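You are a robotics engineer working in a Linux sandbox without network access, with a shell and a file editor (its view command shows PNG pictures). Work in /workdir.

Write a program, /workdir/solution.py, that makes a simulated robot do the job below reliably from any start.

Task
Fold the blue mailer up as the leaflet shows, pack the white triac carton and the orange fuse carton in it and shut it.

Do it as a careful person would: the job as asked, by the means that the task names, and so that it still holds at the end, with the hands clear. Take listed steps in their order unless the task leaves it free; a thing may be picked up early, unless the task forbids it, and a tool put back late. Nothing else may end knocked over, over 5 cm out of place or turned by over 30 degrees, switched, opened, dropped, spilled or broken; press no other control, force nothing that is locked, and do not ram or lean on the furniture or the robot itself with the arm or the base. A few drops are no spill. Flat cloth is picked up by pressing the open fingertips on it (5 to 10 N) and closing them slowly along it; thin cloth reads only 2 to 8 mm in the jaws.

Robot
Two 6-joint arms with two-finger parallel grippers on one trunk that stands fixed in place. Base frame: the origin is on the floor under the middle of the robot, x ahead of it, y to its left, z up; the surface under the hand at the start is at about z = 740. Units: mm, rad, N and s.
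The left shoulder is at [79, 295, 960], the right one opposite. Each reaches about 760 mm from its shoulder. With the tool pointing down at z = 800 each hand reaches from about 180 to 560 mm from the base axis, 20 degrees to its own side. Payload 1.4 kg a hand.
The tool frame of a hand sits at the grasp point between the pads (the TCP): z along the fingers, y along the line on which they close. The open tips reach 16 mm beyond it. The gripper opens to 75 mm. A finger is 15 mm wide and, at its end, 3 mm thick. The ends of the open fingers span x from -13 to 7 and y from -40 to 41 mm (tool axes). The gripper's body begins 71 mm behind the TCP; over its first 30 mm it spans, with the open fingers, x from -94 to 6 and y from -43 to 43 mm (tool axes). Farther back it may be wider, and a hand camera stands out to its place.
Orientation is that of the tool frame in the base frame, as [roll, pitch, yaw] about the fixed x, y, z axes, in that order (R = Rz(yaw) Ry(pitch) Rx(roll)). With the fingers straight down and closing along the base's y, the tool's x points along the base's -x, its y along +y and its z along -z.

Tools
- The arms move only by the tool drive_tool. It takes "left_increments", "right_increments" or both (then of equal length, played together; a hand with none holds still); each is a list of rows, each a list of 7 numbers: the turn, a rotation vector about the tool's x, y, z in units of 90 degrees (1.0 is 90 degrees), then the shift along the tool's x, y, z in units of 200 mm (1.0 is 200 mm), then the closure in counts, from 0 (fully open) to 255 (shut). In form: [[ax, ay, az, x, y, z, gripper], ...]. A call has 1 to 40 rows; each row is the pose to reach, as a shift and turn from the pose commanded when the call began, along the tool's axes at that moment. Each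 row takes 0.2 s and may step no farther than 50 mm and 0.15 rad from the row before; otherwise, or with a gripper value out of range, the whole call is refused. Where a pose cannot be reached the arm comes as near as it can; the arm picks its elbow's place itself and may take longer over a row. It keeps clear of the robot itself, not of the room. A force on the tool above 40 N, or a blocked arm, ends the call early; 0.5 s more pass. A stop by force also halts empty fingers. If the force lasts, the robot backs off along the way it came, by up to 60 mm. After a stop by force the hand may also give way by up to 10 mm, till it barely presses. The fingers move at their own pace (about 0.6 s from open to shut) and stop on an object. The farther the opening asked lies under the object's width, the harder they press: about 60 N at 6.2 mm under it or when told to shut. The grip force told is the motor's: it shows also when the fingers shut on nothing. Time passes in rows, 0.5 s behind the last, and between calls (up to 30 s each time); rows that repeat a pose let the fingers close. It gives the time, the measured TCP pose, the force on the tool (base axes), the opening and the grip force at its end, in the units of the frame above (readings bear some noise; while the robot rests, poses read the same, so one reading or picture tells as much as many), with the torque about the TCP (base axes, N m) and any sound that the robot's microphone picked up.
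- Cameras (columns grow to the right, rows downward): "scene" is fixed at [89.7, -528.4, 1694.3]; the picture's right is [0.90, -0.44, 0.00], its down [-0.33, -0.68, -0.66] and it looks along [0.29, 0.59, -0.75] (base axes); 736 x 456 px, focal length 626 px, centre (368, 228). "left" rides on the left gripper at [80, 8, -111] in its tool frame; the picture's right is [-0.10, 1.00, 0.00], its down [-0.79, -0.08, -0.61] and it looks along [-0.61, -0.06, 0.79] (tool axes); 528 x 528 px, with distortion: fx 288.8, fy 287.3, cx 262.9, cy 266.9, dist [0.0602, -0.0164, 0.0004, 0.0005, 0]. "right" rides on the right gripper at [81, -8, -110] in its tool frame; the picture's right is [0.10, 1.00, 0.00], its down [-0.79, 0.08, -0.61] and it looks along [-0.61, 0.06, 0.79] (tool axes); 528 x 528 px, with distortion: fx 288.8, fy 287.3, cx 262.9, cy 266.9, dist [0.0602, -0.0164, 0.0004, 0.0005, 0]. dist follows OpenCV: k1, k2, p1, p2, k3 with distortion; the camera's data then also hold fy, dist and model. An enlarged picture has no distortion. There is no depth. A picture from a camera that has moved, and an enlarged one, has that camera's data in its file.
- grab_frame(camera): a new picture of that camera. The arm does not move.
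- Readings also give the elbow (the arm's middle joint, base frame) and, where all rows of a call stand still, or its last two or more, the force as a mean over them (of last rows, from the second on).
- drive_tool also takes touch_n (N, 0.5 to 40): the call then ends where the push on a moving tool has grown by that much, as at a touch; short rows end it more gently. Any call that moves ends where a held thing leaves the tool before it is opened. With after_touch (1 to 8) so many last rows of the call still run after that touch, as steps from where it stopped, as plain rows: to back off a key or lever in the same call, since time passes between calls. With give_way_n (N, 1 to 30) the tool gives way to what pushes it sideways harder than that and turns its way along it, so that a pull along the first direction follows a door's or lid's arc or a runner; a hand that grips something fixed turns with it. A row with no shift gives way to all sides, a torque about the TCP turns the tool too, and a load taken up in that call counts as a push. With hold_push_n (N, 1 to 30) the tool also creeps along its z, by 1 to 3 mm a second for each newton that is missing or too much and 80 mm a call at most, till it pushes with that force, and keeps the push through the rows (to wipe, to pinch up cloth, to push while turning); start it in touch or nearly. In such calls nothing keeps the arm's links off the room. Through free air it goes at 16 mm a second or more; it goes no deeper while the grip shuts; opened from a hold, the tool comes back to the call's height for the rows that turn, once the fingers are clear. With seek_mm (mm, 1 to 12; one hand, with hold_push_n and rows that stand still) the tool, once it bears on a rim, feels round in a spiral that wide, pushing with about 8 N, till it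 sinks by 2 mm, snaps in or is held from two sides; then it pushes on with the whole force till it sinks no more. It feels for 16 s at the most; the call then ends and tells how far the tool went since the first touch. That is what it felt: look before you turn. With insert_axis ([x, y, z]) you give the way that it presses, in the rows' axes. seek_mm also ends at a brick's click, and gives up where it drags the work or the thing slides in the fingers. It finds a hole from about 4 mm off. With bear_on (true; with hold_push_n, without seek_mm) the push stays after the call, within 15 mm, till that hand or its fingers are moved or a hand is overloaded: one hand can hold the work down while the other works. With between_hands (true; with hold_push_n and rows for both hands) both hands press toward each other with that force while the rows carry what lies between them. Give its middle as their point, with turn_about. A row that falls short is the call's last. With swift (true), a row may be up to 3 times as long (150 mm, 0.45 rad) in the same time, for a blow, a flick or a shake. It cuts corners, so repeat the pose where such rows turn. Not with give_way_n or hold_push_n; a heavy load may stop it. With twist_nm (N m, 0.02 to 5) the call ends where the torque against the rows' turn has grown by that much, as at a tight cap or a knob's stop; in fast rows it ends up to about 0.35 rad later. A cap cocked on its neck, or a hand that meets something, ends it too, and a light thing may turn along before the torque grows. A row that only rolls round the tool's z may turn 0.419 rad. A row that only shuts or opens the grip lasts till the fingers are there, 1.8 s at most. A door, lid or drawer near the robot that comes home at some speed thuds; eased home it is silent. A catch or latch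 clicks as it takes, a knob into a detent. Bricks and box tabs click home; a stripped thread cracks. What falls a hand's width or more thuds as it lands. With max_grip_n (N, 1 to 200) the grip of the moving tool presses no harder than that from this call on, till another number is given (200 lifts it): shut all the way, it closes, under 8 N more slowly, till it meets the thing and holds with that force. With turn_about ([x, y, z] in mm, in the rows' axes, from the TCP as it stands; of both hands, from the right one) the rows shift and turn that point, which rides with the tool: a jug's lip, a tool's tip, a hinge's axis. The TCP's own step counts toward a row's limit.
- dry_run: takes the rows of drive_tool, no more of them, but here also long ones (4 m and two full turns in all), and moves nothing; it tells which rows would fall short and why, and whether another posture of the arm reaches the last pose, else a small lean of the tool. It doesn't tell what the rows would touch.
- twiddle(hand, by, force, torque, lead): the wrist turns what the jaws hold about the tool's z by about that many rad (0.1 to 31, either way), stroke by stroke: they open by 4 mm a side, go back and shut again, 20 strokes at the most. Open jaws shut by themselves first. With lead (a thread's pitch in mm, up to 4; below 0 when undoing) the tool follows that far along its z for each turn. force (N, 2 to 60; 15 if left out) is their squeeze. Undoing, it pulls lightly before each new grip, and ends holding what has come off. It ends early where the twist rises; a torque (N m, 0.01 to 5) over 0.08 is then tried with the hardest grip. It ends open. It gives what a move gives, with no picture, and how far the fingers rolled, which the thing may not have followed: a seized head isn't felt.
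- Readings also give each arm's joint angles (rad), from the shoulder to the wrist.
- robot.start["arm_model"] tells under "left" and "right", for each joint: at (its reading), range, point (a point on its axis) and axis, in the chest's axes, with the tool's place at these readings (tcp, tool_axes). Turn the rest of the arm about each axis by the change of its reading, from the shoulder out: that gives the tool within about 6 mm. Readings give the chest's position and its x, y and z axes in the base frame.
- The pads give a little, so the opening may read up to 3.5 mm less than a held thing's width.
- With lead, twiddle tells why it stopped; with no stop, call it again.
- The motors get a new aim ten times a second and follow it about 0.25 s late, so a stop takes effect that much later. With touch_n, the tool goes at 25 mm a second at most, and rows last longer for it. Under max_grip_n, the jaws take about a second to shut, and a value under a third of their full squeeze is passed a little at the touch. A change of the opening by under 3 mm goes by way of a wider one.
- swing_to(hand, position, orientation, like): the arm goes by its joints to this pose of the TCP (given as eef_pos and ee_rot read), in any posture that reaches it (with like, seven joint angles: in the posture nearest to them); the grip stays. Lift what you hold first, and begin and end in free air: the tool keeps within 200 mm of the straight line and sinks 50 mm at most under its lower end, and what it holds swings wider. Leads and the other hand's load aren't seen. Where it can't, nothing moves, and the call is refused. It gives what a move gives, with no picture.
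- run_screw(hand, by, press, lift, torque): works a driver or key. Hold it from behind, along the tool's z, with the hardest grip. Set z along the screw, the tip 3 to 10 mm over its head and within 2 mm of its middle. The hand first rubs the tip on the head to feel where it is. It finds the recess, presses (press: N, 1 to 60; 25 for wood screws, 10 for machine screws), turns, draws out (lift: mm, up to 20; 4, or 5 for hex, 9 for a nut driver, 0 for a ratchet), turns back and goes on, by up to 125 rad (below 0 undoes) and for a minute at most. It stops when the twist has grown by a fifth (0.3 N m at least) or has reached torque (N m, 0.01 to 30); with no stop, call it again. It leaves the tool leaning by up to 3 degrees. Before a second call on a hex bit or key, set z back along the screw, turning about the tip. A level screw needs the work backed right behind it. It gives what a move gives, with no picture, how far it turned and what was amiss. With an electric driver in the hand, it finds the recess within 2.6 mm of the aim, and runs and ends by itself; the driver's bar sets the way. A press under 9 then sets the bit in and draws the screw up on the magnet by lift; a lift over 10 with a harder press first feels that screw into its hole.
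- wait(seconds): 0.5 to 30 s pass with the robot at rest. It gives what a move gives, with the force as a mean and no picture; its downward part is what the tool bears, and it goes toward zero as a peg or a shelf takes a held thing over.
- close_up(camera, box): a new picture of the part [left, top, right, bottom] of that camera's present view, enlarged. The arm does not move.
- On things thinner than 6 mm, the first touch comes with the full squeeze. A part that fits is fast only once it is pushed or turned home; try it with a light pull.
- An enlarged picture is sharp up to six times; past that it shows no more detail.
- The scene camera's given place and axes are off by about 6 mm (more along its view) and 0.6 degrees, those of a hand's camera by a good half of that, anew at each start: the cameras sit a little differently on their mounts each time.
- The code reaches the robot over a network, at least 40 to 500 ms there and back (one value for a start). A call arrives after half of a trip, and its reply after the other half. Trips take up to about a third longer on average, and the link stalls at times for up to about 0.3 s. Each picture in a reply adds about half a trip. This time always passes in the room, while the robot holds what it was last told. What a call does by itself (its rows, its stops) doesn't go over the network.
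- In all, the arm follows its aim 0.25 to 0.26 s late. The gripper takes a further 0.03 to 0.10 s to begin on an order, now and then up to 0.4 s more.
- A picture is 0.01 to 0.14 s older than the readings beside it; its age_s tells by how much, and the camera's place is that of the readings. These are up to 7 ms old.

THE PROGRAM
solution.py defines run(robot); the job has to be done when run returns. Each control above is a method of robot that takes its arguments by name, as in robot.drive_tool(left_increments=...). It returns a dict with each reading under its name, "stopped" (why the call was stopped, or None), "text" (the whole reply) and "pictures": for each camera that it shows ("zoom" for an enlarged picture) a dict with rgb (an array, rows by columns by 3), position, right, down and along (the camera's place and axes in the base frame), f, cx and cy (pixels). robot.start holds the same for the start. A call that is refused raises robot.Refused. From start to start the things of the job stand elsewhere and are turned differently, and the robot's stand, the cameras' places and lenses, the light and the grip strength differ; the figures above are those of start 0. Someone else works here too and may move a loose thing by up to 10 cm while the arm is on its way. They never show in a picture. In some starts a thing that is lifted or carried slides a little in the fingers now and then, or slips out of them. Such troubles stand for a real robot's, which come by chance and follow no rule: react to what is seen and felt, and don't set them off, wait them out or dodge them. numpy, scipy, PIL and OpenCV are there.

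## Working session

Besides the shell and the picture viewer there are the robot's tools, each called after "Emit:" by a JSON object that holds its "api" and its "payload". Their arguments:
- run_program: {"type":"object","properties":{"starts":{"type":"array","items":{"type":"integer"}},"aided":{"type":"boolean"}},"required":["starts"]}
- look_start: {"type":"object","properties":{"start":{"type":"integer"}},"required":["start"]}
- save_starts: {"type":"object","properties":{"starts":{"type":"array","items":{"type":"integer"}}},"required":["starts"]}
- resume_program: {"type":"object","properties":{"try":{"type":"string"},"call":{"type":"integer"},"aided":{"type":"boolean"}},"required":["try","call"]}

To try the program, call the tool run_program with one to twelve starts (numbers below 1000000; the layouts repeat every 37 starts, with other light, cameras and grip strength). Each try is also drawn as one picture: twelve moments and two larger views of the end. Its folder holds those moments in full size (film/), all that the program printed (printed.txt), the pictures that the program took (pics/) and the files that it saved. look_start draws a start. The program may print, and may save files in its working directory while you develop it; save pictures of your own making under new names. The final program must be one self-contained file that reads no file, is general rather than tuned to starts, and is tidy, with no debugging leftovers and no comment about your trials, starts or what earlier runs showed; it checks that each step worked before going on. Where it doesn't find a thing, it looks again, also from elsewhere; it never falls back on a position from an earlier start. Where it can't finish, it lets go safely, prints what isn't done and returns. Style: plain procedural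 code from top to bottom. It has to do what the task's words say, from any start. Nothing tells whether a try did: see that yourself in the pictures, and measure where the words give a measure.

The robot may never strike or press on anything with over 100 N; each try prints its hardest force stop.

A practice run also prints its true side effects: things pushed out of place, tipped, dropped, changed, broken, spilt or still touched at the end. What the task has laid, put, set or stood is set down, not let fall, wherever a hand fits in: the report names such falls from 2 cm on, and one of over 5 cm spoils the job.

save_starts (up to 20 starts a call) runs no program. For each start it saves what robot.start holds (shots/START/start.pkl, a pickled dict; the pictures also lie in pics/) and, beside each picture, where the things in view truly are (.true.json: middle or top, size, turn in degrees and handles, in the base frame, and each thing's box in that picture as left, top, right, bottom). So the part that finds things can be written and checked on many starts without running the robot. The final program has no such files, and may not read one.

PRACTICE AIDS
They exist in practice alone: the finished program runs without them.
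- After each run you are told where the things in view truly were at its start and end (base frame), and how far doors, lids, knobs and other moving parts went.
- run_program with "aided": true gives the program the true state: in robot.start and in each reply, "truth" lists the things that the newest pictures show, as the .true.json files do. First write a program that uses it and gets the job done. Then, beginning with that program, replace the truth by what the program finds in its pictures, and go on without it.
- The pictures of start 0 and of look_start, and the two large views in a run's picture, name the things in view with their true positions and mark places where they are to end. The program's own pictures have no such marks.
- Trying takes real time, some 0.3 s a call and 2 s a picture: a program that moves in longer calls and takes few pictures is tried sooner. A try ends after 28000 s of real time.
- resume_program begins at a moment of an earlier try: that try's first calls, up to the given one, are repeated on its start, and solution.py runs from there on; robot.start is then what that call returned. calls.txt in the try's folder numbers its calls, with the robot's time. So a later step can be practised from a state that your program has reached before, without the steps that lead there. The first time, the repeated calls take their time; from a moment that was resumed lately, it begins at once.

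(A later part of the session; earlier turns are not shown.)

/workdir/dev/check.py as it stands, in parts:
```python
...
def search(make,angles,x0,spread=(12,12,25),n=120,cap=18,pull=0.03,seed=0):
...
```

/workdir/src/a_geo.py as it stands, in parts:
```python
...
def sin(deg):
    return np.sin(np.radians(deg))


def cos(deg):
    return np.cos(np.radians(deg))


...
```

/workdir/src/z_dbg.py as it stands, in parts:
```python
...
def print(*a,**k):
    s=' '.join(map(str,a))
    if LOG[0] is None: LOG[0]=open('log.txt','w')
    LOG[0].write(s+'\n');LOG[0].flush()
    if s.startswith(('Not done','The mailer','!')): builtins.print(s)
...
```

```bash
cd /workdir; for s in 37 38 39 16; do echo == $s; sed -n '/SAVED wingleft/,$p' runs/067_start$s/log.txt | cut -c1-200 | grep -E "pinch_and|sweep" ; done; cat src/z_dbg.py
```

```text
== 37
pinch_and_turn:1786 #577 l [-93  51 246] off [ 0  1 -1] F [0 0 0] g39.9/0 
pinch_and_turn:1787 #578 l [-81  66 231] off [-1  2 -1] F [ 1  0 -1] g39.9/0 
pinch_and_turn:1788 #579 l [-47  63 194] off [-1 -1 -1] F [0 0 0] g39.9/0 
pinch_and_turn:1789 #580 l [-47  63 194] off [-1  0 -1] F [ 0  0 -1] g2.0/60 lid=3
pinch_and_turn:1792 #581 l [-47  29 188] off [-1 -2 -2] F [ 1  2 -1] g2.0/60 lid=14 flap=24
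pinch_and_turn:1793 #582 l [-47  40 177] off [-1 -2 -1] F [1 2 0] g2.0/60 lid=5 flap=78
pinch_and_turn:1794 #583 l [-46  38 188] off [0 1 0] F [-1 -3  2] g2.0/60 lid=7 flap=43
pinch_and_turn:1795 #584 l [-46  37 189] off [0 1 1] F [0 0 0] g30.0/0 lid=2 flap=40
pinch_and_turn:1796 #585 l [-86   4 220] off [ 1 -1  1] F [-1 -1  1] g30.0/0 
sweep:1816 #586 l [ 12  69 213] off [0 1 2] F [ 0  0 -1] g20.1/0 
sweep:1817 #587 l [ 12  13 188] off [ 0 -1 -1] F [ 0  0 -2] g38.9/0 back=91 lid=15 flap=54
sweep:1818 #588 l [ 12  27 178] off [ 0 -3  5] F [ 1  1 -4] g47.2/0 lid=12 flap=72
sweep:1819 #589 l [ 12  44 171] off [ 0 -9 12] F [ 1  3 -6] g44.2/1 lid=3 flap=92
== 38
pinch_and_turn:1786 #396 l [-93  50 245] off [ 0 -1 -1] F [0 0 1] g39.7/0 
pinch_and_turn:1787 #397 l [-80  67 233] off [0 2 1] F [0 0 0] g39.7/0 
pinch_and_turn:1788 #398 l [-45  62 197] off [ 1 -1  2] F [0 0 0] g39.7/0 
pinch_and_turn:1789 #399 l [-45  62 197] off [ 1 -1  2] F [0 0 0] g2.2/58 lid=3
pinch_and_turn:1792 #400 l [-46  30 192] off [ 0 -1  2] F [ 1  2 -2] g2.2/58 lid=12 flap=26
pinch_and_turn:1793 #401 l [-46  40 177] off [ 0 -1 -1] F [0 1 0] g2.2/58 lid=2 flap=79
pinch_and_turn:1794 #402 l [-46  37 190] off [0 0 1] F [ 0  0 -1] g1.9/57 lid=7 flap=43
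pinch_and_turn:1795 #403 l [-46  37 191] off [0 0 3] F [ 1  1 -1] g30.1/0 lid=1 flap=40
pinch_and_turn:1796 #404 l [-86   7 224] off [0 2 5] F [ 0 -1  0] g30.1/0 
sweep:1816 #405 l [ 13  68 219] off [1 0 9] F [ 0  0 -1] g19.8/0 Rinner=90 Rtop=90
sweep:1817 #406 l [ 13  13 190] off [ 1 -1  1] F [ 0  0 -2] g39.4/0 back=91 lid=13 flap=56
sweep:1818 #407 l [ 13  25 176] off [ 1 -4  3] F [ 0  1 -4] g46.7/0 lid=8 flap=83
sweep:1819 #408 l [ 13  47 161] off [ 1 -7  2] F [ 0  2 -4] g43.8/1 lid=-2 flap=114
== 39
pinch_and_turn:1786 #410 l [-94  49 246] off [-1 -1 -1] F [0 0 1] g40.0/0 
pinch_and_turn:1787 #411 l [-80  64 231] off [ 0 -1 -1] F [0 1 0] g40.0/0 
pinch_and_turn:1788 #412 l [-45  63 192] off [ 1  0 -3] F [0 0 1] g40.0/0 
pinch_and_turn:1789 #413 l [-45  63 191] off [ 1  0 -3] F [-1  0  1] g2.0/53 lid=1
pinch_and_turn:1792 #414 l [-46  25 186] off [ 0 -6 -4] F [1 2 0] g2.0/53 lid=14 flap=21
pinch_and_turn:1793 #415 l [-46  40 177] off [ 0 -1 -1] F [0 0 1] g2.0/54 lid=2 flap=77
pinch_and_turn:1794 #416 l [-46  35 186] off [ 0 -1 -2] F [-1 -2  1] g2.0/53 lid=7 flap=40
pinch_and_turn:1795 #417 l [-47  36 187] off [-1  0 -1] F [ 1  1 -1] g30.0/0 lid=1 flap=39
pinch_and_turn:1796 #418 l [-86   6 221] off [1 1 2] F [ 0 -1  1] g30.0/0 
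sweep:1816 #419 l [ 12  68 221] off [ 0  0 10] F [ 1  0 -2] g20.0/0 
sweep:1817 #420 l [ 11  13 191] off [-1  0  1] F [ 1  0 -3] g38.8/0 back=91 lid=14 flap=52
sweep:1818 #421 l [ 11  26 177] off [-1 -4  4] F [ 1  1 -4] g47.2/0 lid=11 flap=77
sweep:1819 #422 l [ 11  45 166] off [-1 -8  7] F [ 1  2 -5] g43.6/1 lid=1 flap=105
== 16
pinch_and_turn:1786 #485 l [-94  50 245] off [-1  0 -2] F [0 0 0] g40.1/0 
pinch_and_turn:1787 #486 l [-81  65 232] off [-1  0  0] F [ 0  0 -1] g40.1/0 
pinch_and_turn:1788 #487 l [-46  65 195] off [0 1 0] F [0 0 0] g40.1/0 
pinch_and_turn:1789 #488 l [-45  64 195] off [1 1 0] F [0 0 0] g2.1/53 
pinch_and_turn:1792 #489 l [-46  29 189] off [ 0 -2  0] F [ 1  2 -2] g2.1/53 lid=14 flap=24
pinch_and_turn:1793 #490 l [-46  41 177] off [ 0 -1 -1] F [0 1 0] g2.1/53 lid=3 flap=79
pinch_and_turn:1794 #491 l [-46  36 188] off [ 0 -1  0] F [-1 -2  1] g2.1/53 lid=8 flap=42
pinch_and_turn:1795 #492 l [-46  36 189] off [ 0 -1  1] F [ 0 -1  0] g30.0/0 lid=2 flap=41
pinch_and_turn:1796 #493 l [-87   8 222] off [0 3 2] F [ 0 -1  0] g30.0/0 
sweep:1816 #494 l [ 15  68 215] off [3 0 4] F [0 0 0] g20.1/0 
sweep:1817 #495 l [ 13  15 194] off [1 1 4] F [ 1  1 -4] g38.8/0 back=90 lid=14 flap=54
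sweep:1818 #496 l [ 12  27 176] off [ 0 -3  3] F [ 1  2 -5] g46.9/0 lid=9 flap=83
sweep:1819 #497 l [ 12  46 162] off [ 0 -7  3] F [ 0  2 -3] g44.3/0 lid=-0 flap=110
# ======== development hooks
import pickle, sys, os, time
from PIL import Image
np.set_printoptions(precision=1,suppress=True,linewidth=200)
OFF=[0];TRU={};SHOTS=[0];VERBOSE=[True];LASTTRUTH=[[]]
def callno(): return state['robot']._n-1+OFF[0]
def truth(n,r=None): return next((t for t in (r or {}).get('truth',LASTTRUTH[0]) if t['name']==n),None)
def tname(n): return n[12:].replace(' wall','').replace('wall ','').replace('lid wing','wing').replace('tuck ','')
def short(n): return n.replace('left ','L').replace('right ','R').replace(' ear','E')
TANG={}
def changes(r):
    out=[]
    for t in sorted(r.get('truth',[]),key=lambda t:t['name']):
        if 'now' in t and 'mailer' in t['name']:
            n=tname(t['name']);TANG[n]=t['now']
            if abs(t['now']-TRU.get(n,0))>1.5: out.append('%s=%.0f'%(short(n),t['now']));TRU[n]=t['now']
        elif t['name']=='blue mailer' or 'carton' in t['name']:
            v=np.array([*t['centre'],t['yaw'],t['tilt']]);TANG[t['name']]=v
            if t['name'] not in TRU or np.abs(v-TRU[t['name']]).max()>1.5: out.append('%s%s'%(t['name'].split()[0],v.astype(int).tolist()));TRU[t['name']]=v
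    return ' '.join(out)
def felt(hand):
    q = joints_for(hand, read_pose(hand))[0]
    lag = joints_for(hand, state["command"][hand])[0] - q - state["way"][hand] * STICTION
    give = levers(hand, q) / STIFFNESS[:, None]
    return state["mailer"][:3, :3].T @ np.linalg.lstsq(give / STICTION[:, None], lag / STICTION, rcond=None)[0]
def where():
    f=sys._getframe(2)
    while f.f_code.co_name in ('go','move','_move','grip','send','<lambda>','shoot','travel','rise'): f=f.f_back
    return '%s:%d'%(f.f_code.co_name,f.f_lineno)
class Spy:
    def __init__(s,robot): s.r=robot;s.start=robot.start;s.Refused=robot.Refused;s.tag=''
    @property
    def _n(s): return s.r._n
    def __getattr__(s,name):
        def call(**k):
            r=getattr(s.r,name)(**k)
            if 'truth' in r: LASTTRUTH[0]=r['truth']
            ex=[l for l in r['text'].split('\n') if l.startswith(('heard','stopped')) or 'short by' in l or 'leant' in l]
            if ex: print('   NOTE #%d'%callno(),[e[:150] for e in ex])
            if name=='grab_frame':
                c=changes(r)
                if c: print('      ',c)
            return r
        return call
_move=move;_grip=grip;_shoot=shoot
def tell(hands):
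    s='%s #%d'%(where(),callno())
    for h in hands:
        Mi=inv(state['mailer']);tip=at(Mi@true_pose(h),TIP);aim=at(Mi@state['aim'][h],TIP)
        s+=' %s %s off %s F %s g%.1f/%.0f'%(h[0],np.round(tip).astype(int),np.round(tip-aim).astype(int),np.round(felt(h)).astype(int),read_gap(h),state['reply'][h+'_finger_force'])
    c=changes(state['reply'])
    if VERBOSE[0] is True or (VERBOSE[0] and s.split(':')[0] in VERBOSE[0]): print(s,c)
    elif c: print('      ',c)
def move(paths,*a,**k):
    ok=_move(paths,*a,**k);tell(paths);return ok
def grip(hand,*a,**k):
    ok=_grip(hand,*a,**k);tell([hand]);return ok
def shoot(hand):
    pic=_shoot(hand);SHOTS[0]+=1
    d={k:v for k,v in pic.items() if k!='image'};d['hidden']=np.packbits(np.isnan(pic['image'][...,0]))
    d.update(truth=LASTTRUTH[0],tang=dict(TANG),mailer=state['mailer'],angles=dict(state['angles']),where=where(),call=callno(),joints=bent_joints(hand),table=state.get('table'),offset=state.get('offset'))
    pickle.dump(d,open('shot%03d.pkl'%callno(),'wb'));return pic
def save(tag):
    if tag=='laid': mark_offset()
    state['call']=callno();state['tang']=dict(TANG)
    slim={k:v for k,v in state.items() if k not in('robot',)}
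    if tag not in ('cal',): slim['views']=[]
    pickle.dump(slim,open('state_%s.pkl'%tag,'wb'));print('SAVED',tag,'call',callno(),'t',state['reply']['time_s'])
def load(robot,path):
    state.update(pickle.load(open('/workdir/runs/'+path,'rb')));state.setdefault('clicks',0);state.setdefault('adrift',set());state['robot']=Spy(robot);OFF[0]=state.get('call',0);TANG.update(state.get('tang',{}))
def peek():
    return state['robot'].grab_frame(camera='scene')
NS=[0]
def snap(tag,P=(0,0,30),half=170):
    p=peek()['pictures']['scene'];c=at(inv(camera_pose(p))@state['mailer'],P);uv=c[:2]/c[2]*p['f']+(p['cx'],p['cy']);w=half*p['f']/c[2]
    r=state['robot'].close_up(camera='scene',box=[int(uv[0]-w*1.6),int(uv[1]-w),int(uv[0]+w*1.6),int(uv[1]+w)]);NS[0]+=1
    im=r['pictures']['zoom']['rgb'];Image.fromarray(np.clip(im*min(2,200/np.percentile(im,90)),0,255).astype(np.uint8)).save('s%02d_%s.png'%(NS[0],tag))
_measure=measure
def measure(pic,folded):
    before=planar_values(state['mailer']);ok=_measure(pic,folded)
    s='  MEASURE #%d %s %s moved %s %s'%(callno(),pic['hand'][0],ok,planar_values(state['mailer'])-before,{short(n):round(state['angles'].get(n,0)) for n in folded})
    if state.get('offset') is not None and 'blue mailer' in TANG:
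        s+=' err %s'%planar_values(inv(state['offset']@planar(TANG['blue mailer'][[0,1,3]]))@state['mailer'])
    print(s);return ok
_ear_angle=ear_angle
def ear_angle(pic,hand,wall):
    a=_ear_angle(pic,hand,wall);print('  EAR',hand,wall,a,TANG.get(hand+' '+wall+' ear'));return a
def mark_offset():
    if 'truth' not in peek(): return
    state['offset']=state['mailer']@inv(planar(TANG['blue mailer'][[0,1,3]]))
import builtins
LOG=[None]
def print(*a,**k):
    s=' '.join(map(str,a))
    if LOG[0] is None: LOG[0]=open('log.txt','w')
    LOG[0].write(s+'\n');LOG[0].flush()
    if s.startswith(('Not done','The mailer','!')): builtins.print(s)
_run=run;_pack=pack;_close=close_box
def pack(): save('box');_pack();save('packed')
```

```bash
cd /workdir; cat src/a_geo.py
```

```text
"""Folds the blue mailer, packs the two cartons in it and shuts it.

The flat blank serves as a target for calibrating both arms. From then on every motion is planned in the mailer's
frame, and the hand cameras measure the mailer's place and fold angles after each step. Units: mm, degrees, N.
"""
import re
from functools import partial
from itertools import chain

import cv2
import numpy as np
from scipy.optimize import least_squares
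from scipy.spatial.transform import Rotation as Rot

HANDS = ("left", "right")
OUT = {"left": -1.0, "right": 1.0}  # each hand's side of the mailer
TABLE = 740.0
UP = np.array([0, 0, 1.0])
NO_FORCE = (0, 0, 0)

state = {}


# ------------------------------------------------------------------------------------------------ frames
def sin(deg):
    return np.sin(np.radians(deg))


def cos(deg):
    return np.cos(np.radians(deg))


def unit(v):
    v = np.asarray(v, float)
    return v / np.linalg.norm(v, axis=-1, keepdims=True)


def turn(axis, deg):
    return cv2.Rodrigues(np.asarray(axis, float) * np.radians(deg))[0]


def rx(deg):
    return turn((1, 0, 0), deg)


def ry(deg):
    return turn((0, 1, 0), deg)


def rz(deg):
    return turn((0, 0, 1), deg)


def rotvec(R):
    return Rot.from_matrix(R).as_rotvec()


def frame(p=(0, 0, 0), R=np.eye(3)):
    T = np.eye(4)
    T[:3, :3], T[:3, 3] = R, p
    return T


def inv(T):
    return frame(-T[:3, :3].T @ T[:3, 3], T[:3, :3].T)


def at(T, points):
    return np.asarray(points, float) @ T[:3, :3].T + T[:3, 3]


def about(point, axis, deg):
    R = turn(axis, deg)
    return frame(np.asarray(point, float) - R @ point, R)


def twist(v):
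    """The motion by a shift and a rotation vector (rad)."""
    return frame(v[:3], cv2.Rodrigues(np.asarray(v[3:6], float))[0])


def axes(z, toward_x):
    """The rotation with this z axis and its x axis as near as can be to the given direction."""
    z = unit(z)
    x = unit(np.asarray(toward_x, float) - z * np.dot(toward_x, z))
    return np.array([x, np.cross(z, x), z]).T


def planar(v):
    """The frame of a thing on the table from its x, y and heading."""
    return frame((v[0], v[1], TABLE), rz(v[2]))


def planar_values(T):
    return np.array([T[0, 3], T[1, 3], np.degrees(np.arctan2(T[1, 0], T[0, 0]))])


def along_edges(corners, step, closed=True):
    """Evenly spread points on a polyline, with the direction of the line at each."""
    corners = np.array(corners, float)
    points, ways = [], []
    for a, b in list(zip(corners, np.roll(corners, -1, 0)))[:None if closed else -1]:
        n = int(np.linalg.norm(b - a) / step + 0.3)
        points += [a + (b - a) * (k + 0.5) / n for k in range(n)]
        ways += [unit(b - a) for _ in range(n)]
    return np.array(points), np.array(ways)


# ------------------------------------------------------------------------------------------------ the arms
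# Joints: base yaw, shoulder, elbow, wrist pitch, wrist yaw, roll (rad); all zero with the upper arm upright,
# the forearm level and the fingers straight down.
FOOT = {"left": np.array([60, 300, 960.0]), "right": np.array([60, -300, 960.0])}
JOINT_LOW = np.array([-2.5, -1.53, -1.53, -3.10, -1.53, -2.05])
JOINT_HIGH = np.array([2.5, 2.05, 1.48, -0.036, 1.53, 2.05])
JOINT_POINT = np.array([[0, 0, 0], [20, 0, 0], [20, 0, 264], [265, 0, 324], [265, 0, 250], [265, 0, 250.0]])
JOINT_AXIS = np.array([[0, 0, 1], [0, 1, 0], [0, 1, 0], [0, 1, 0], [1, 0, 0], [0, 0, 1.0]])
DOWN = np.diag([-1.0, 1.0, -1.0])
TOOL_AT_ZERO = frame((221, 0, 83.7), DOWN)
TIP = np.array([1.5, 0, 16.0])

# A finger's edges, from its tip back. The straight edge (tool x = 7) is on the camera's side.
FINGER_EDGES = ([(7, 0, 16), (7, 0, -63)], [(7, 1.8, 16), (7, 7, -13), (7, 23.3, -52), (7, 23.3, -63)],
                [(-4, 0, 16), (-43, 2, -25), (-72, 2, -45)], [(-4, 1.8, 16), (-12, 7, -13), (-30, 23, -52)])
FINGER = np.vstack([np.vstack([along_edges(edge, 2.5, False)[0], edge]) for edge in FINGER_EDGES])


def other(hand):
    return HANDS[hand == "left"]


def fingers(gap):
    """Points on the edges of either finger, in the tool frame."""
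    return [(FINGER + (0, gap / 2, 0)) * (1, s, 1) for s in (-1, 1)]


def link_frames(hand, q):
    frames = [frame(FOOT[hand])]
    for point, axis, angle in zip(JOINT_POINT, JOINT_AXIS, q):
        frames.append(frames[-1] @ about(point, axis, np.degrees(angle)))
    return frames[1:]


def forward(hand, q):
    return link_frames(hand, q)[-1] @ TOOL_AT_ZERO


def joints_for(hand, T):
    """Joint angles for a tool pose, and their least margin to the limits, which is negative out of reach."""
    wrist = at(T, (-44, 0, -166.3)) - FOOT[hand]
    yaw = np.arctan2(wrist[1], wrist[0])
    R = rz(-np.degrees(yaw)) @ T[:3, :3] @ DOWN
    pitch, lean = np.arctan2(R[0, 2], R[2, 2]), -np.arcsin(np.clip(R[1, 2], -1, 1))
    roll = (ry(np.degrees(pitch)) @ rx(np.degrees(lean))).T @ R
    r, z = np.hypot(wrist[0], wrist[1]) + 74 * np.sin(pitch) - 20, wrist[2] + 74 * np.cos(pitch)
    upper, fore, span = 264, np.hypot(245, 60), np.hypot(r, z)
    bend = np.arccos(np.clip((span ** 2 - upper ** 2 - fore ** 2) / (2 * upper * fore), -1, 1))
    shoulder = np.arctan2(r, z) - np.arctan2(fore * np.sin(bend), upper + fore * np.cos(bend))
    elbow = bend - np.arctan2(245, 60)
    q = np.array([yaw, shoulder, elbow, pitch - shoulder - elbow, lean, np.arctan2(roll[1, 0], roll[0, 0])])
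    return q, min(np.min(q - JOINT_LOW), np.min(JOINT_HIGH - q), (upper + fore - 4 - span) / 100)


def levers(hand, q):
    """How the fingertips move with each joint (m/rad)."""
    frames = link_frames(hand, q)
    tip = at(frames[-1] @ TOOL_AT_ZERO, TIP)
    return np.array([np.cross(T[:3, :3] @ axis, tip - at(T, point))
                     for T, point, axis in zip(frames, JOINT_POINT, JOINT_AXIS)]) / 1000


# ------------------------------------------------------------------------------------------------ the mailer
# Mailer frame: origin on the table under the middle of the floor panel, x to the right, y toward the lid.
CARD = 2.9


def mirrored(half):
    return half + [(-x, y) for x, y in half[::-1]]


def make_panels():
    """name: (parent, point on the hinge, hinge axis, outline), all as the blank lies flat."""
    panels = {
        "floor": (None, None, None, mirrored([(93.3, -56.5), (93.3, 56.5)])),
        "front": ("floor", (0, -56.5), (-1, 0, 0), mirrored(
            [(0, -106.8), (5.5, -108.2), (9.5, -112.2), (11, -117.6), (90.2, -117.6), (90.2, -56.5)])[:-1]),
        "back": ("floor", (0, 56.5), (1, 0, 0), mirrored([(90.2, 56.5), (90.2, 118.4)])),
        "lid": ("back", (0, 118.4), (1, 0, 0), mirrored([(82.3, 118.4), (82.3, 228.4)])),
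        "flap": ("lid", (0, 228.4), (1, 0, 0), mirrored(
            [(77.6, 228.4), (77.6, 260), (76.2, 269), (71, 276.3), (63.5, 281.2), (54.5, 283)])),
    }
    ear = [(90, 59.7), (138, 59.7), (142.6, 64.1), (142.6, 99.6), (117.4, 113.6), (90, 116)]
    for side, s in (("left", -1), ("right", 1)):
        for name, parent, hinge, outline in (
            ("front ear", "front", 90, [(x, -y) for x, y in ear[::-1]]),
            ("back ear", "back", 90, ear),
            ("outer", "floor", 93.3, [(93.3, -57.7), (154.6, -57.7), (154.6, 57.7), (93.3, 57.7)]),
            ("top", side + " outer", 154.2, [(154.6, -53.9), (161.2, -53.7), (161.2, 53.7), (154.6, 53.9)]),
            ("inner", side + " top", 161.2, [(161.2, -53.7), (220.2, -50.7), (220.2, -40.6), (223.4, -38.8),
                                             (223.4, -20.8), (220.2, -19), (220.2, 19), (223.4, 20.8),
                                             (223.4, 38.8), (220.2, 40.6), (220.2, 50.7), (161.2, 53.7)]),
            ("wing", "lid", 81.6, [(82.3, 120.4), (90.5, 122.1), (99.2, 125.8), (108, 132.3), (116.7, 141),
                                   (125.5, 152.5), (134.2, 167), (134.2, 202.7), (82.3, 220.7)]),
        ):
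            panels[side + " " + name] = (parent, (s * hinge, 0), (0, -s, 0), [(s * x, y) for x, y in outline[::s]])
    return panels


PANELS = make_panels()
SLOTS = [[(s * 84.7, t * 18), (s * 89.2, t * 18), (s * 89.2, t * 41.7), (s * 84.7, t * 41.7)]
         for s in (-1, 1) for t in (-1, 1)]


def panel_frames(angles):
    """Where each panel is, as the motion from its flat place, for the given fold angles."""
    frames = {"floor": np.eye(4)}
    for name, (parent, point, axis, _) in PANELS.items():
        if parent:
            frames[name] = frames[parent] @ about(np.array([*point, CARD / 2]), axis, angles.get(name, 0.0))
    return frames


def make_panel_map():
    """The flat blank at 4 pixels a mm; each pixel holds its panel's number, counted from 1."""
    image = np.zeros((2000, 2000), np.uint8)
    shapes = [(k + 1, panel[3]) for k, panel in enumerate(PANELS.values())] + [(0, slot) for slot in SLOTS]
    for number, outline in shapes:
        cv2.fillPoly(image, [np.round((np.array(outline) + (250, 170)) * 4).astype(np.int32)], number)
    return image


PANEL_MAP = make_panel_map()
PANEL_NUMBER = {name: k + 1 for k, name in enumerate(PANELS)}


def panel_at(points):
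    """The number of the panel at each point of the flat blank, 0 beside it."""
    pixels = np.clip(np.round((np.asarray(points)[..., :2] + (250, 170)) * 4), 0, 1999).astype(int)
    return PANEL_MAP[pixels[..., 1], pixels[..., 0]]


def make_rims():
    """name: points on the panel's edges, their outward normals, and how wide the flat blank is open beyond each."""
    rims = {}
    for name, panel in PANELS.items():
        outlines = [panel[3]] + (SLOTS if name == "floor" else [])
        points, ways = (np.vstack(part) for part in zip(*(along_edges(outline, 4.5) for outline in outlines)))
        points, normals = np.c_[points, 0 * points[:, 0]], np.c_[ways[:, 1], -ways[:, 0], 0 * ways[:, 0]]
        normals[panel_at(points + 1.2 * normals) == PANEL_NUMBER[name]] *= -1
        beyond = np.array([panel_at(points + d * normals) == 0 for d in (1.2, 2.5, 3.6)])
        rims[name] = points, normals, np.cumprod(beyond, axis=0).sum(0) * 1.2
    return rims


RIMS = make_rims()
BLANK_POINTS = np.vstack([points[clear > 3] for points, _, clear in RIMS.values()]) + CARD * UP
BLANK_NORMALS = np.vstack([normals[clear > 3] for _, normals, clear in RIMS.values()])
```

```bash
cd /workdir; cat > dev/sweeptab.py <<'E'
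import sys,re,numpy as np
for d in sys.argv[1:]:
    L=open(d+'/log.txt').read().split('\n');A={};out=[];on=False
    for l in L:
        if 'SAVED wingleft' in l: on=True
        for k,v in re.findall(r'(\w+)=(-?\d+)',l): A[k]=int(v)
        m=re.search(r'^(sweep|shut_lid):\d+ #\d+ l \[ *(-?\d+) +(-?\d+) +(-?\d+)\] off \[ *(-?\d+) +(-?\d+) +(-?\d+)\] F \[ *(-?\d+) +(-?\d+) +(-?\d+)\] g([\d.]+)',l)
        if on and m and (m[1]=='sweep' or (out and len(out)<5)):
            y,z,g=float(m[3]),float(m[4]),float(m[11])
            lid=A.get('back',90)-90+A.get('lid',0);fl=A.get('flap',0)
            cy=55.5-62*np.sin(np.radians(A.get('back',90)-90))-110*np.sin(np.radians(lid));cz=63.3+110*np.cos(np.radians(lid))
            p=np.array([y-g/2-cy,z-cz]);t=np.radians(lid+fl)
            out.append('%3d/%3d s%3.0f n%3.0f'%(lid,fl,p@(-np.sin(t),np.cos(t)),p@(np.cos(t),np.sin(t))))
    print(d[5:].ljust(12),' | '.join(out[1:]))
E
python3 dev/sweeptab.py runs/067_start* runs/065_start*; for s in 16 46 11 40 37; do echo == $s; grep -B1 -A1 "NOTE" runs/067_start$s/log.txt | grep -B1 -A1 -i "stopped" | cut -c1-220; done
```

```text
067_start11   15/ 54 s 39 n  8 |  11/ 77 s 33 n  4 |   1/105 s 32 n  1 |   5/109 s 35 n  0
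067_start16   14/ 54 s 40 n 10 |   9/ 83 s 35 n  5 |   0/110 s 34 n  0 |   4/114 s 38 n  1
067_start19   15/ 57 s 36 n  8 |  10/ 83 s 34 n  3 |   1/110 s 31 n -1 |   5/113 s 37 n  0
067_start37   16/ 54 s 35 n  7 |  13/ 72 s 27 n  5 |   4/ 92 s 25 n  1 |  12/101 s 24 n  1
067_start38   14/ 56 s 39 n  7 |   9/ 83 s 35 n  5 |  -1/114 s 34 n  1 |   4/117 s 36 n  1
067_start39   15/ 52 s 38 n  7 |  12/ 77 s 29 n  6 |   2/105 s 28 n  1 |   6/110 s 36 n  1
067_start40   16/ 52 s 37 n  8 |  19/ 41 s  7 n  7 |  11/ 38 s -2 n  2 |  19/ 38 s -3 n  1
067_start43   15/ 54 s 41 n  6 |  11/ 81 s 35 n  4 |   1/110 s 34 n -1 |   6/113 s 36 n -0
067_start44   14/ 51 s 41 n  6 |   9/ 80 s 36 n  3 |  -1/107 s 34 n  0 |   5/110 s 37 n  1
067_start46   15/ 56 s 38 n  8 |  11/ 80 s 32 n  6 |   1/109 s 31 n  1 |   3/115 s 39 n  2
067_start47   16/ 56 s 36 n  9 |  10/ 84 s 33 n  6 |   1/114 s 32 n  1 |   6/116 s 35 n  1
067_start48   15/ 56 s 37 n  9 |  11/ 82 s 33 n  5 |   1/111 s 33 n  1 |   5/113 s 36 n  1
065_start11   15/ 57 s 40 n  7 |  10/ 82 s 38 n  3 |   0/108 s 38 n -1 |   5/104 s 35 n -1
065_start12   15/ 53 s 38 n  8 |  15/ 70 s 23 n  6 |   5/101 s 23 n  0 |   9/101 s 24 n  1
065_start13   15/ 53 s 39 n  7 |  10/ 83 s 34 n  5 |   0/108 s 33 n  1 |   4/108 s 33 n  2
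065_start14   15/ 55 s 38 n  8 |  11/ 82 s 34 n  4 |   1/109 s 33 n -0 |   6/105 s 32 n  1
065_start15   15/ 54 s 37 n  9 |  15/ 73 s 24 n  7 |   5/103 s 24 n  1 |   9/ 99 s 24 n  2
065_start16  
065_start17   15/ 56 s 38 n  7 |  11/ 84 s 34 n  5 |   1/110 s 33 n  0 |   4/107 s 35 n  0
065_start18   17/ 54 s 33 n  9 |  14/ 74 s 27 n  6 |   5/100 s 26 n  1 |  10/ 98 s 27 n  2
065_start4    15/ 51 s 36 n  9 |  15/ 71 s 22 n  6 |   5/ 99 s 23 n -0 |   9/ 99 s 23 n  0
065_start5    15/ 54 s 39 n  7 |  12/ 74 s 28 n  5 |   2/102 s 28 n  1 |   9/ 99 s 27 n  1
065_start7    15/ 55 s 37 n  7 |  11/ 83 s 32 n  6 |   3/109 s 26 n  0 |   5/109 s 33 n  2
065_start8    15/ 54 s 38 n  6 |  12/ 79 s 31 n  5 |   2/109 s 30 n  1 |   7/106 s 29 n  2
== 16
fold_front:1439 #217 r [ 57 -18  12] off [-5  8 -3] F [ 3 -1  1] g2.9/53 back=22 front=147 LfrontE=-28 RfrontE=-21
   NOTE #218 ['stopped in row 2 (right hand): the force on the tool passed its limit at 40 N (the readings are from after the stop); the commanded pose is now the me']
fold_front:1439 #218 r [50 -6 19] off [0 0 0] F [0 1 1] g2.5/53 blue[396, 133, 744, -87, 2] front=145 LfrontE=-25 RfrontE=-19
--
fold_back:1467 #232 r [118  62 103] off [ 2  1 -3] F [ 0 -2  0] g50.2/1 back=67 Rwing=10
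   NOTE #233 ['stopped in row 3 (left hand): the force on the tool passed its limit at 40 N (the readings are from after the stop); the commanded pose is now the mea']
fold_back:1468 #233 r [119  73 101] off [0 0 0] F [-1  0  0] g2.1/53 blue[392, 132, 742, -87, 0] back=72 lid=8 Rwing=0
--
fold_side:1604 #287 r [87 -3 27] off [-1 -3  1] F [1 0 0] g18.6/27 Rinner=81 Rtop=84
   NOTE #288 ['stopped in row 3 (right hand): the held thing left the tool; the commanded pose is now the measured one']
lock_side:1616 #289 r [88 -8 28] off [-2  7  3] F [ 0 -1  0] g17.5/0 blue[389, 126, 741, -86, 0] Rinner=95 Rtop=74
--
fold_side:1604 #335 l [-82  -2  25] off [ 2 -2 -1] F [-1 -1  1] g30.6/2 Linner=60
   NOTE #336 ['stopped in row 2 (left hand): the held thing left the tool; the commanded pose is now the measured one']
fold_side:1604 #337 l [-86  -1  26] off [ 2 -1  0] F [-1 -1  1] g16.9/12 Linner=89 Ltop=79
   NOTE #338 ['stopped in row 3 (left hand): the held thing left the tool; the commanded pose is now the measured one']
   NOTE #339 ['stopped in row 2 (left hand): the held thing left the tool; the commanded pose is now the measured one']
lock_side:1616 #340 l [-87  -5  27] off [ 3 10  2] F [-1 -2  2] g16.1/1 Linner=96 Ltop=75
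== 46
fold_front:1441 #152 r [ 60 -53  35] off [-2  3  0] F [ 0  0 -2] g2.5/52 front=90 LfrontE=-14 RfrontE=-9
   NOTE #153 ['stopped in row 1 (left hand): the force on the tool passed its limit at 40 N (the readings are from after the stop); the commanded pose is now the mea']
fold_front:1442 #153 r [ 60 -53  34] off [0 0 0] F [ 1 -1  1] g40.3/0 blue[399, 124, 742, -87, 1] front=88
--
fold_side:1604 #218 r [88 -3 26] off [ 0 -3  0] F [1 0 0] g17.9/20 Rinner=88 Rtop=79
   NOTE #219 ['stopped in row 3 (right hand): the held thing left the tool; the commanded pose is now the measured one']
lock_side:1616 #220 r [ 92 -13  26] off [2 2 1] F [0 0 0] g16.2/0 Rinner=109 Rtop=69
--
fold_side:1604 #267 l [-88  -3  24] off [ 0 -3 -2] F [-1 -1  2] g16.5/21 Linner=94 Ltop=75
   NOTE #268 ['stopped in row 1 (left hand): the held thing left the tool; the commanded pose is now the measured one']
lock_side:1616 #269 l [-91 -17  23] off [-1 -2 -2] F [ 0 -1  2] g16.0/0 Linner=105 Ltop=70
== 11
fold_front:1441 #138 r [ 61 -55  33] off [-1  1 -2] F [ 1 -1  0] g2.1/56 front=90 LfrontE=-11 RfrontE=-4
   NOTE #139 ['stopped in row 1 (left hand): the force on the tool passed its limit at 40 N (the readings are from after the stop); the commanded pose is now the mea']
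fold_front:1442 #139 r [ 62 -55  32] off [0 0 0] F [1 0 1] g40.1/0 blue[398, 109, 744, -89, 2] front=86
--
fold_side:1604 #203 r [83 -1 26] off [-1 -1  0] F [ 0  0 -1] g27.4/1 Rinner=56
   NOTE #204 ['stopped in row 2 (right hand): the held thing left the tool; the commanded pose is now the measured one']
fold_side:1604 #205 r [88 -2 28] off [ 0 -2  2] F [1 0 0] g16.7/6 Rinner=89 Rtop=80
--
fold_side:1604 #252 l [-83  -2  26] off [ 1 -2  0] F [ 0  1 -2] g27.9/1 Linner=55
   NOTE #253 ['stopped in row 2 (left hand): the held thing left the tool; the commanded pose is now the measured one']
fold_side:1604 #254 l [-89  -1  27] off [-1 -1  1] F [ 0  1 -2] g16.1/5 Linner=93 Ltop=77
== 40
fold_side:1604 #223 r [87 -3 27] off [-1 -3  1] F [0 1 0] g18.6/20 Rinner=85 Rtop=81
   NOTE #224 ['stopped in row 3 (right hand): the held thing left the tool; the commanded pose is now the measured one']
lock_side:1616 #225 r [86 -4 27] off [-4 11  2] F [ 1 -2  1] g17.0/8 blue[401, 124, 741, -85, 0] Rinner=88
--
lock_side:1622 #229 r [ 90 -15  23] off [ 0  0 -1] F [  0   0 -11] g9.6/10 
   NOTE #230 ['stopped in row 2 (right hand): the force on the tool passed its limit at 40 N (the readings are from after the stop); the commanded pose is now the me']
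lock_side:1622 #230 r [ 91 -14  20] off [0 0 0] F [0 0 1] g9.3/6 Rinner=104 Rtop=77
--
fold_side:1604 #273 l [-86  -2  26] off [ 2 -2  0] F [-1  0  0] g19.5/27 Linner=80 Ltop=85
   NOTE #274 ['stopped in row 3 (left hand): the held thing left the tool; the commanded pose is now the measured one']
lock_side:1616 #275 l [-92 -14  25] off [-2  1  0] F [ 0  0 -1] g16.3/0 Linner=109 Ltop=70
== 37
fold_side:1604 #364 r [88 -2 27] off [ 0 -2  1] F [0 0 0] g16.8/12 Rinner=91 Rtop=77
   NOTE #365 ['stopped in row 3 (right hand): the held thing left the tool; the commanded pose is now the measured one']
lock_side:1616 #366 r [88 -8 27] off [-2  7  2] F [ 0 -1  0] g16.2/1 front=86 Rinner=94
--
fold_side:1604 #420 l [-85  -3  25] off [-1 -3 -1] F [ 0  1 -2] g25.7/2 Linner=60
   NOTE #421 ['stopped in row 2 (left hand): the held thing left the tool; the commanded pose is now the measured one']
fold_side:1604 #422 l [-87  -3  26] off [ 1 -3  0] F [-1  0 -1] g16.5/0 Linner=95 Ltop=76
```

```bash
cd /workdir; cat src/g_fold.py src/i_run.py
```

```text
# ------------------------------------------------------------------------------------------------ finger work
def slanted(inward, edge, roll, tilt, yaw=0):
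    """Fingers down with their straight edge facing `edge`; then the hand rolls that way and tilts away from `inward`."""
    x = np.multiply(edge, cos(yaw)) - np.multiply(inward, sin(yaw))
    return turn(np.cross(-UP, inward), tilt) @ axes(-UP, x) @ ry(-roll)


def fingertip(R, side, gap, x=TIP[0]):
    """The tool point at the tip of the finger that lies on the given side."""
    return np.array([x, np.sign(R[:, 1] @ side) * gap / 2, TIP[2]])


def along_panel(F, toward, side, slant):
    """Fingers on either face of a panel, pointing `toward` but coming in from `side` (axes of the flat blank)."""
    a, b = F[:3, :2] @ toward, F[:3, :2] @ side
    return axes(a * cos(slant) - b * sin(slant), b * cos(slant) + a * sin(slant))


def against(name, angles, spot, lean, edge, force=0, clear=0):
    """The pose and force with which the shut fingers, their tips at a spot of the blank, bear on a panel's outside."""
    F = panel_frames(angles)[name]
    T = tool(at(F, (*spot, 0)), lean, edge)
    points = at(inv(state["mailer"] @ F) @ T, np.vstack(fingers(0)))
    depth = points[panel_at(points) == PANEL_NUMBER[name], 2].max()
    return shifted(T, -F[:3, 2] * (depth + clear)), force * F[:3, 2]


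def crease(angle):
    """The moment (N m) with which a long crease resists being folded for the first time."""
    return np.interp(angle, [0, 24, 32, 55, 180], [0, 0.51, 0.51, 0.146, 0.11])


def pinching(hand):
    return abs(read_gap(hand) - 2.2) < 1.3


def pause(seconds):
    state["reply"] = state["robot"].wait(seconds=seconds)


def press_down(hand, T, force, *way_in):
    go(hand, *way_in, gap=0)
    while not go(hand, (T, (0, 0, -2)), (T, (0, 0, -force)), speed=40) and force > 10:
        force -= 5


def draw_back(hand, *shifts):
    T = state["aim"][hand]
    go(hand, above(T, 2), *(shifted(T, shift) for shift in shifts))


def withdraw(hand):
    """Opens the fingers after a miss and draws them back."""
    go(hand, state["aim"][hand], gap=40, dwell=3)
    go(hand, backed_off(state["aim"][hand], 50))
    return False


def scoop(hand, spot, inward, edge, push):
    """Works one fingertip under the rim of a flat panel: one corner of the tip lifts the rim by friction, and a roll
    of the hand dips the other corner under it. Tells whether the finger stayed on the rim."""
    inward = np.array(inward, float)

    def stop(ahead, height, roll, tilt, force=(0, 0), yaw=8):
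        R = slanted(inward, edge, roll, tilt, yaw)
        return (pose((*spot, height) + ahead * inward, R, fingertip(R, -inward, 60, -4)),
                force[0] * inward + force[1] * UP)

    travel(hand, stop(-20, 60, 27, 15)[0], dwell=0, gap=60)
    for more in (0, 0, 0.5, 1, 1):
        pushing = push + more
        go(hand, stop(-14, 8, -2, 5))
        go(hand, stop(-12, 0, -2, 5, (0, -2)), stop(-5, 0, -2, 5, (1.5, -2)), stop(0, 0, -2, 5, (pushing, -2)), speed=20)
        go(hand, stop(0, 0.5, -2, 5, (pushing, 0)), stop(0, 8, -2, 5, (pushing, 0.5)), speed=12)
        go(hand, stop(0, 8, 30, 13, (pushing, 0.5)), speed=25)
        T = in_mailer(hand)
        if (at(T, fingertip(T[:3, :3], -inward, 60, -4)) - (*spot, 0)) @ inward < 2.8 * pushing:
            go(hand, stop(1, 8, 30, 35, (pushing, 0.5), 0), stop(8, 20, 27, 35, (2, 1), 0), speed=40)
            return True
        go(hand, stop(-20, 25, 15, 10))
    return False


# ------------------------------------------------------------------------------------------------ front and back wall
def hold_blank():
    """Pins the back wall's panel with the left hand. Tells whether the blank still lies where it was laid."""
    T = tool((10, 92, CARD + 1), (-38, 4), -80)
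    travel("left", above(T, 70), dwell=0, gap=0)
    press_down("left", T, 25, above(T, 12))
    pic = view_box("right", 170, -130, 260)
    fit = fit_blank(pic, inv(pic["pose"]) @ state["mailer"])
    if fit and lies_at(planar(planar_values(pic["pose"] @ fit[0]))):
        return True
    draw_back("left", (0, 0, 60))
    rest("left")
    return False


def fold_front():
    """Lifts floor and front wall about the back crease, pinches the wall and folds it up as the floor comes down.
    Then creases it well beyond upright, so that it stays. Leaves the left hand holding the floor."""
    inward, edge, x = (0, 1, 0), (1, 0, 0), 62

    def wall(floor, front):
        return about((0, 56.5, CARD / 2), (1, 0, 0), -floor) @ panel_frames({"front": front})["front"]

    def lifting(floor):
        tilt, depth = np.interp(floor, [35, 55], [35, 28]), np.interp(floor, [42, 56], [17, 28])
        R = slanted(inward, edge, np.interp(floor, [36, 56], [27, 48]), tilt)
        tip = at(wall(floor, 4), (x, -117.6, 0)) + depth * np.array([0, sin(tilt), -cos(tilt)])
        return (pose(tip, R, fingertip(R, (0, -1, 0), 60, -4)),
                np.array([0, sin(floor), cos(floor)]) * crease(floor) / 0.174 + (0, 0.5, 0))

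    def folding(floor, front, down=None):
        down = crease(front) / 0.113 / cos(floor) + 0.5 if down is None else down
        return pose(at(wall(floor, front), (x, -89.6, CARD / 2)), slanted(inward, edge, 48, 90 - floor - front)), -down * UP

    if not scoop("right", (x, -117.6), inward, edge, 5):
        return False
    go("right", *map(lifting, (12, 18, 24, 30, 36, 42, 48, 56)), speed=70)
    go("right", folding(62, 8, 0), speed=40, dwell=4, gap=0)
    if not pinching("right"):
        return withdraw("right")
    go("right", *(folding(70 - a, a) for a in (14, 22, 30, 38, 46)), speed=70)
    draw_back("left", (0, 0, 30))
    go("left", tool((-75, 50, 70), (-35, 5), -85))
    go("right", *(folding(70 - a, a) for a in (54, 62, 70)), folding(0, 80, 2), speed=70)
    T = tool((-66, 30, CARD + 1), (-40, 6), -85)
    press_down("left", T, 25, above(T, 30), above(T, 12))
    peak = aim = 147
    go("right", *(folding(0, a, 0.5) for a in (100, 115, 130)), folding(0, peak, 3), speed=70)
    for down in (5, 7):
        across = in_mailer("right")[:3, 1]
        aim += peak - np.degrees(np.arctan2(abs(across[1]), -abs(across[2])))
        go("right", folding(0, aim, down), speed=40, dwell=5)
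    pause(25)
    go("right", *(folding(0, a, 0.5) for a in (130, 115, 100, 90)), speed=70)
    grip("right", 40)
    T = backed_off(state["aim"]["right"], 50)
    go("right", T, above(T, 40))
    T = tool((-66, 30, CARD + 1), (-40, -20), -84)
    go("left", (state["aim"]["left"], (0, 0, -12)), (T, (0, 0, -12)), (T, (0, 0, -25)), speed=80)
    look("right", {"front": 87, "back": 25, "left front ear": -8, "right front ear": -4})
    if state["angles"]["front"] < 55:
        raise RuntimeError("the front wall does not stay up")
    state["angles"].update(front=86, back=24)
    return True


def fold_back():
    """Raises back wall and lid by the lid's wing, then pinches the wing and creases the wall well beyond upright."""
    def raising(back, lid, gap=50, force=1.3, drop=0):
        F = panel_frames({"back": back, "lid": lid})["lid"]
        dip, slant = np.interp(back, [25, 70], [28, 0]), np.interp(back, [25, 70], [-5, 32])
        z = F[:3, :3] @ (-cos(slant) * cos(dip), -sin(slant) * cos(dip), -sin(dip))
        return pose(at(F, (134.2, 184, -drop)), axes(z, np.cross(F[:3, 2], z)), (-8, -gap / 2, -12)), force * F[:3, 2]

    start = np.clip(state["angles"]["back"], 16, 72)
    T = raising(start, 0, drop=8)[0]
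    travel("right", tool((190, 60, 110), (45, -10), 10), dwell=0, gap=50)
    go("right", shifted(T, (45, 0, 12)))
    go("right", T, speed=80)
    go("right", *(raising(a, 7) for a in np.linspace(start + 5, 72, 6)), speed=70)
    go("right", raising(72, 8, 3), speed=40, dwell=4, gap=0)
    if not pinching("right"):
        withdraw("right")
        look("right", {"back": 40})
        return False
    hold = inv(state["mailer"] @ panel_frames({"back": 72, "lid": 8})["lid"]) @ state["aim"]["right"]

    def creasing(back, lid=None, down=None):
        angles = {"back": back, "right wing": np.interp(back, [105, 140], [0, -13]),
                  "lid": np.interp(back, [90, 120, 140, 150], [8, 4, -2, -8]) if lid is None else lid}
        down = np.interp(back, [75, 110, 140, 150], [2.5, 3, 4.5, 7]) if down is None else down
        return state["mailer"] @ panel_frames(angles)["right wing"] @ hold, -down * UP

    def pressing(back, force=0, clear=0):
        return against("back", {"back": back}, (-20, 107), (-20, 22), -85, 0, clear)[0], -force * np.array([0, sin(25), cos(25)])

    go("right", creasing(72), speed=70)
    T, aside = state["aim"]["left"], tool((-200, 0, 120), (-30, 0), -75)
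    go("left", above(T, 3), backed_off(above(T, 10), 90), aside)
    go("right", *map(creasing, (84, 92, 100, 110, 120, 130, 140, 150)), speed=90)
    go("left", pressing(138, clear=45), pressing(138, clear=12))
    go("left", pressing(138, 3), pressing(145, 12), speed=40)
    pause(25)
    go("left", pressing(138), pressing(138, clear=45), aside, speed=120)
    go("right", *(creasing(a, 0, 2) for a in (138, 130, 120, 110, 100, 94)), creasing(91, 0, 0), speed=90)
    grip("right", 40)
    go("right", backed_off(state["aim"]["right"], 60))
    look("right", {"back": 87})
    return state["angles"]["back"] > 82


# ------------------------------------------------------------------------------------------------ ears and side walls
def hold_floor(hand):
    s = OUT[hand]
    T = tool((62 * s, 22, CARD + 1), (40 * s, -18), 84 * s)
    travel(hand, shifted(T, (90 * s, -28, 90)), dwell=0, gap=0)
    press_down(hand, T, 25, shifted(T, (35 * s, -14, 45)), backed_off(T, 12))


def leave_floor(hand):
    draw_back(hand, (35 * OUT[hand], -14, 45), (100 * OUT[hand], -28, 90))


def fold_ear(hand, wall):
    """Pushes an ear round from outside, well beyond square."""
    s, name, back = OUT[hand], "%s %s ear" % (hand, wall), wall == "back"

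    def stop(angle, force=0, clear=0):
        def by(*ends):
            return np.interp(angle, [100, 142], ends)

        return against(name, {wall: 88, name: angle}, (130 * s, 78.5 if back else -78.5),
                       (s * by(38, 44), -(by(22, 36) if back else by(21, 19))), -s * by(62, 65 if back else 52), force, clear)

    T = stop(-18, clear=10)[0]
    travel(hand, shifted(T, (50 * s, 0, 25)), dwell=0, gap=0)
    go(hand, T)
    go(hand, *(stop(a, np.interp(a, [-5, 15, 30, 50, 70], [1, 2.5, 3, 2, 1.5]))
               for a in (-5, 15, 30, 50, 70, 90, 110, 125, 138, 148)), speed=80, dwell=15)
    go(hand, *map(stop, (125, 110, 95, 80)), stop(80, clear=12), speed=120)
    go(hand, shifted(state["aim"][hand], (35 * s, 0, 45)))


def square_walls():
    """Nudges front and back wall upright, which sets their ears flat on the floor."""
    def front(angle, force=0, clear=0):
        return against("front", {"front": angle}, (70, -103), (38, -22), -62, force, clear)

    def back(angle, force=0, clear=0):
        return against("right wing", {"back": angle}, (118, 180), (50, 8), 0, force, clear)

    T = front(76, clear=8)[0]
    go("right", shifted(T, (20, 0, 40)), T)
    go("right", front(97, 0.7), speed=60, dwell=3)
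    go("right", front(86, clear=12), shifted(T, (70, 0, 40)))
    T = back(76, clear=10)[0]
    go("right", tool((180, 20, 120), (50, 0)), shifted(T, (50, 0, 10)), T)
    go("right", back(96, 0.3), speed=70, dwell=3)
    go("right", back(85, clear=10), shifted(T, (60, 0, 10)), tool((200, 0, 110), (30, -10)))


def fold_ears(hand):
    for wall in ("back", "front"):
        if state["angles"]["%s %s ear" % (hand, wall)] < 65:
            fold_ear(hand, wall)
    if hand == "right":
        square_walls()
    state["angles"].update({hand + " front ear": 85, hand + " back ear": 85})
    pic = look(hand)
    ears = {"%s %s ear" % (hand, wall): ear_angle(pic, hand, wall) for wall in ("back", "front")}
    state["angles"].update(ears)
    return min(ears.values()) >= 65


def astride(hand, tilt=0, roll=33):
    """The orientation with a finger on either side of the hand's side wall."""
    return slanted((-OUT[hand], 0, 0), (0, -1, 0), roll, tilt)


def fold_side(hand):
    """Raises a side wall, rolls its top and inner wall over the ears, and wipes the tabs down into their slots.
    Ends astride the finished wall."""
    s = OUT[hand]
    outward = np.array([s, 0, 0])

    def inner_wall(outer, top, inner):
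        return panel_frames({hand + " outer": outer, hand + " top": top, hand + " inner": inner})[hand + " inner"]

    def raising(outer, bend, tilt, force, gap):
        F, R, dip = inner_wall(outer, bend, bend), astride(hand, tilt, 30), max(outer + 2 * bend, 90 - tilt)
        tip = at(F, (220.2 * s, 0, 0)) - 17 * (cos(dip) * outward + sin(dip) * UP)
        return pose(tip, R, fingertip(R, outward, gap)), force * F[:3, 2], gap

    def inner_finger(x, z, gap, tilt, force=(0, 0)):
        R = astride(hand, tilt)
        return pose((x * s, 0, z), R, fingertip(R, -outward, gap)), force[0] * outward + force[1] * UP, gap

    def rolling(outer, top, inner, tilt, force, gap=66):
        F = inner_wall(outer, top, inner)
        x, _, z = at(F, (206.2 * s, 0, -1.8))
        return inner_finger(x * s, z, gap, tilt, (force * F[0, 2] * s, force * F[2, 2]))

    if not scoop(hand, (220.2 * s, 0), -outward, (0, -1, 0), 3.5):
        return False
    go(hand, raising(12, 5, 35, 1.5, 60), raising(22, 9, 35, 2.5, 60), raising(32, 9, 35, 2.5, 50),
       raising(45, 5, 32, 1.2, 40), raising(60, 4, 22, 1, 30), raising(75, 4, 12, 1, 30), raising(88, 4, 8, 1.5, 30), speed=70)
    go(hand, inner_finger(100, 105, 24, 15), inner_finger(125, 92, 24, 25), inner_finger(150, 72, 24, 35))
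    T = backed_off(state["aim"][hand], 45)
    go(hand, T, shifted(T, 50 * outward), inner_finger(200, 72, 30, 35))
    go(hand, rolling(45, 2, 2, 45, 0.5, 30), rolling(60, 4, 4, 40, 1, 40), rolling(75, 4, 4, 32, 1, 55),
       rolling(88, 4, 4, 25, 1.5), speed=90)
    go(hand, rolling(90, 12, 10, 15, 3), rolling(90, 24, 18, 15, 5.5), speed=50)
    go(hand, rolling(90, 36, 18, 10, 5), rolling(90, 50, 10, 5, 3), rolling(90, 64, 8, 0, 2.5),
       rolling(90, 80, 8, -4, 2.5), speed=50)
    for x, z, gap, tilt, force in ((43, 52, 62, -3, (1, -4)), (46, 40, 54, 0, (0, -3)), (58, 30, 40, 0, (0, -1.5)),
                                   (70, 26, 28, 0, (0, -1)), (80, 26, 16, 0, (0, -1))):
        go(hand, inner_finger(x, z, gap, tilt, force), speed=40)
    return lock_side(hand)


def on_side(hand, roll=22, force=0):
    return pose((90 * OUT[hand], -14, 34), astride(hand, 0, roll), (-3, 0, 8)), -force * UP


def lock_side(hand):
    """Squeezes a side wall shut and works the fingers down it, till both tabs have clicked into their slots."""
    wanted, stop = state["clicks"] + 2, partial(on_side, hand)
    for squeeze in (7, 12, 5, 18):
        go(hand, stop(), speed=50)
        grip(hand, 0, 5, max_grip_n=30)
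        grip(hand, 13, 2)
        grip(hand, 0, 7, max_grip_n=squeeze)
        for stops in ([stop(22, 12)], [stop(22, 18)], [stop(13, 22), stop(27, 22), stop(18, 25)]):
            if state["clicks"] < wanted:
                go(hand, *stops, speed=50)
        go(hand, above(stop()[0], -8), speed=60)
        grip(hand, 15, 2, max_grip_n=200)
        if state["clicks"] >= wanted:
            return True
    return False


def hold_side(hand):
    go(hand, on_side(hand), speed=60)
    grip(hand, 0, 4)
    go(hand, on_side(hand, force=20), speed=60)


def leave_side(hand):
    T = state["aim"][hand]
    go(hand, T, speed=60)
    grip(hand, 26, 3)
    T = shifted(T, (0, -10, TABLE + 95 - T[2, 3]))
    go(hand, T, shifted(T, (100 * OUT[hand], 0, 15)))


def fold_box():
    persist("the flat mailer does not stay in its place", lambda: lay_out() and hold_blank())
    save("laid")
    fold_walls()


def fold_walls():
    persist("the front wall could not be lifted", fold_front)
    save("front")
    persist("the back wall does not stay up", fold_back)
    save("walls")
    hold_floor("left")
    for hand in ("right", "left"):
        persist("the %s ears do not stay folded" % hand, fold_ears, hand)
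        save("ears" + hand)
        if not fold_side(hand):
            raise RuntimeError("the %s side wall is not locked" % hand)
        state["angles"].update({hand + " outer": 90, hand + " top": 85, hand + " inner": 95})
        if hand == "right":
            hold_side("right")
            leave_floor("left")
            look("left")
            save("side")
    for hand in HANDS:
        leave_side(hand)
    for hand in HANDS:
        if not stands(hand, {hand + " outer": 90}):
            raise RuntimeError("the %s side wall does not stay up" % hand)


# ------------------------------------------------------------------------------------------------ the job
def let_go():
    """Sets down a carton that is still held, frees the fingers and takes both hands away."""
    for name in CARTONS:
        if state["gap"]["right"] == 0 and holds(name):
            T = state["aim"]["right"]
            set_down(name, above(T, TABLE + 8 - at(T, TIP)[2]))
    for hand in HANDS:
        go(hand, state["aim"][hand], speed=60)
        grip(hand, min(read_gap(hand) + 20, 75), max_grip_n=200)
        rise(hand, 130)
    for hand in HANDS:
        rest(hand)


def run(robot):
    begin(robot)
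    to_do = [("fold the mailer", fold_box), ("pack the cartons", pack), ("shut the lid", close_box)]
    try:
        while to_do:
            to_do[0][1]()
            to_do.pop(0)
        print("The mailer is folded, packed and shut.")
    except (RuntimeError, robot.Refused) as trouble:
        print("Not done: %s (%s)." % (", ".join(name for name, _ in to_do), trouble))
    let_go()
```

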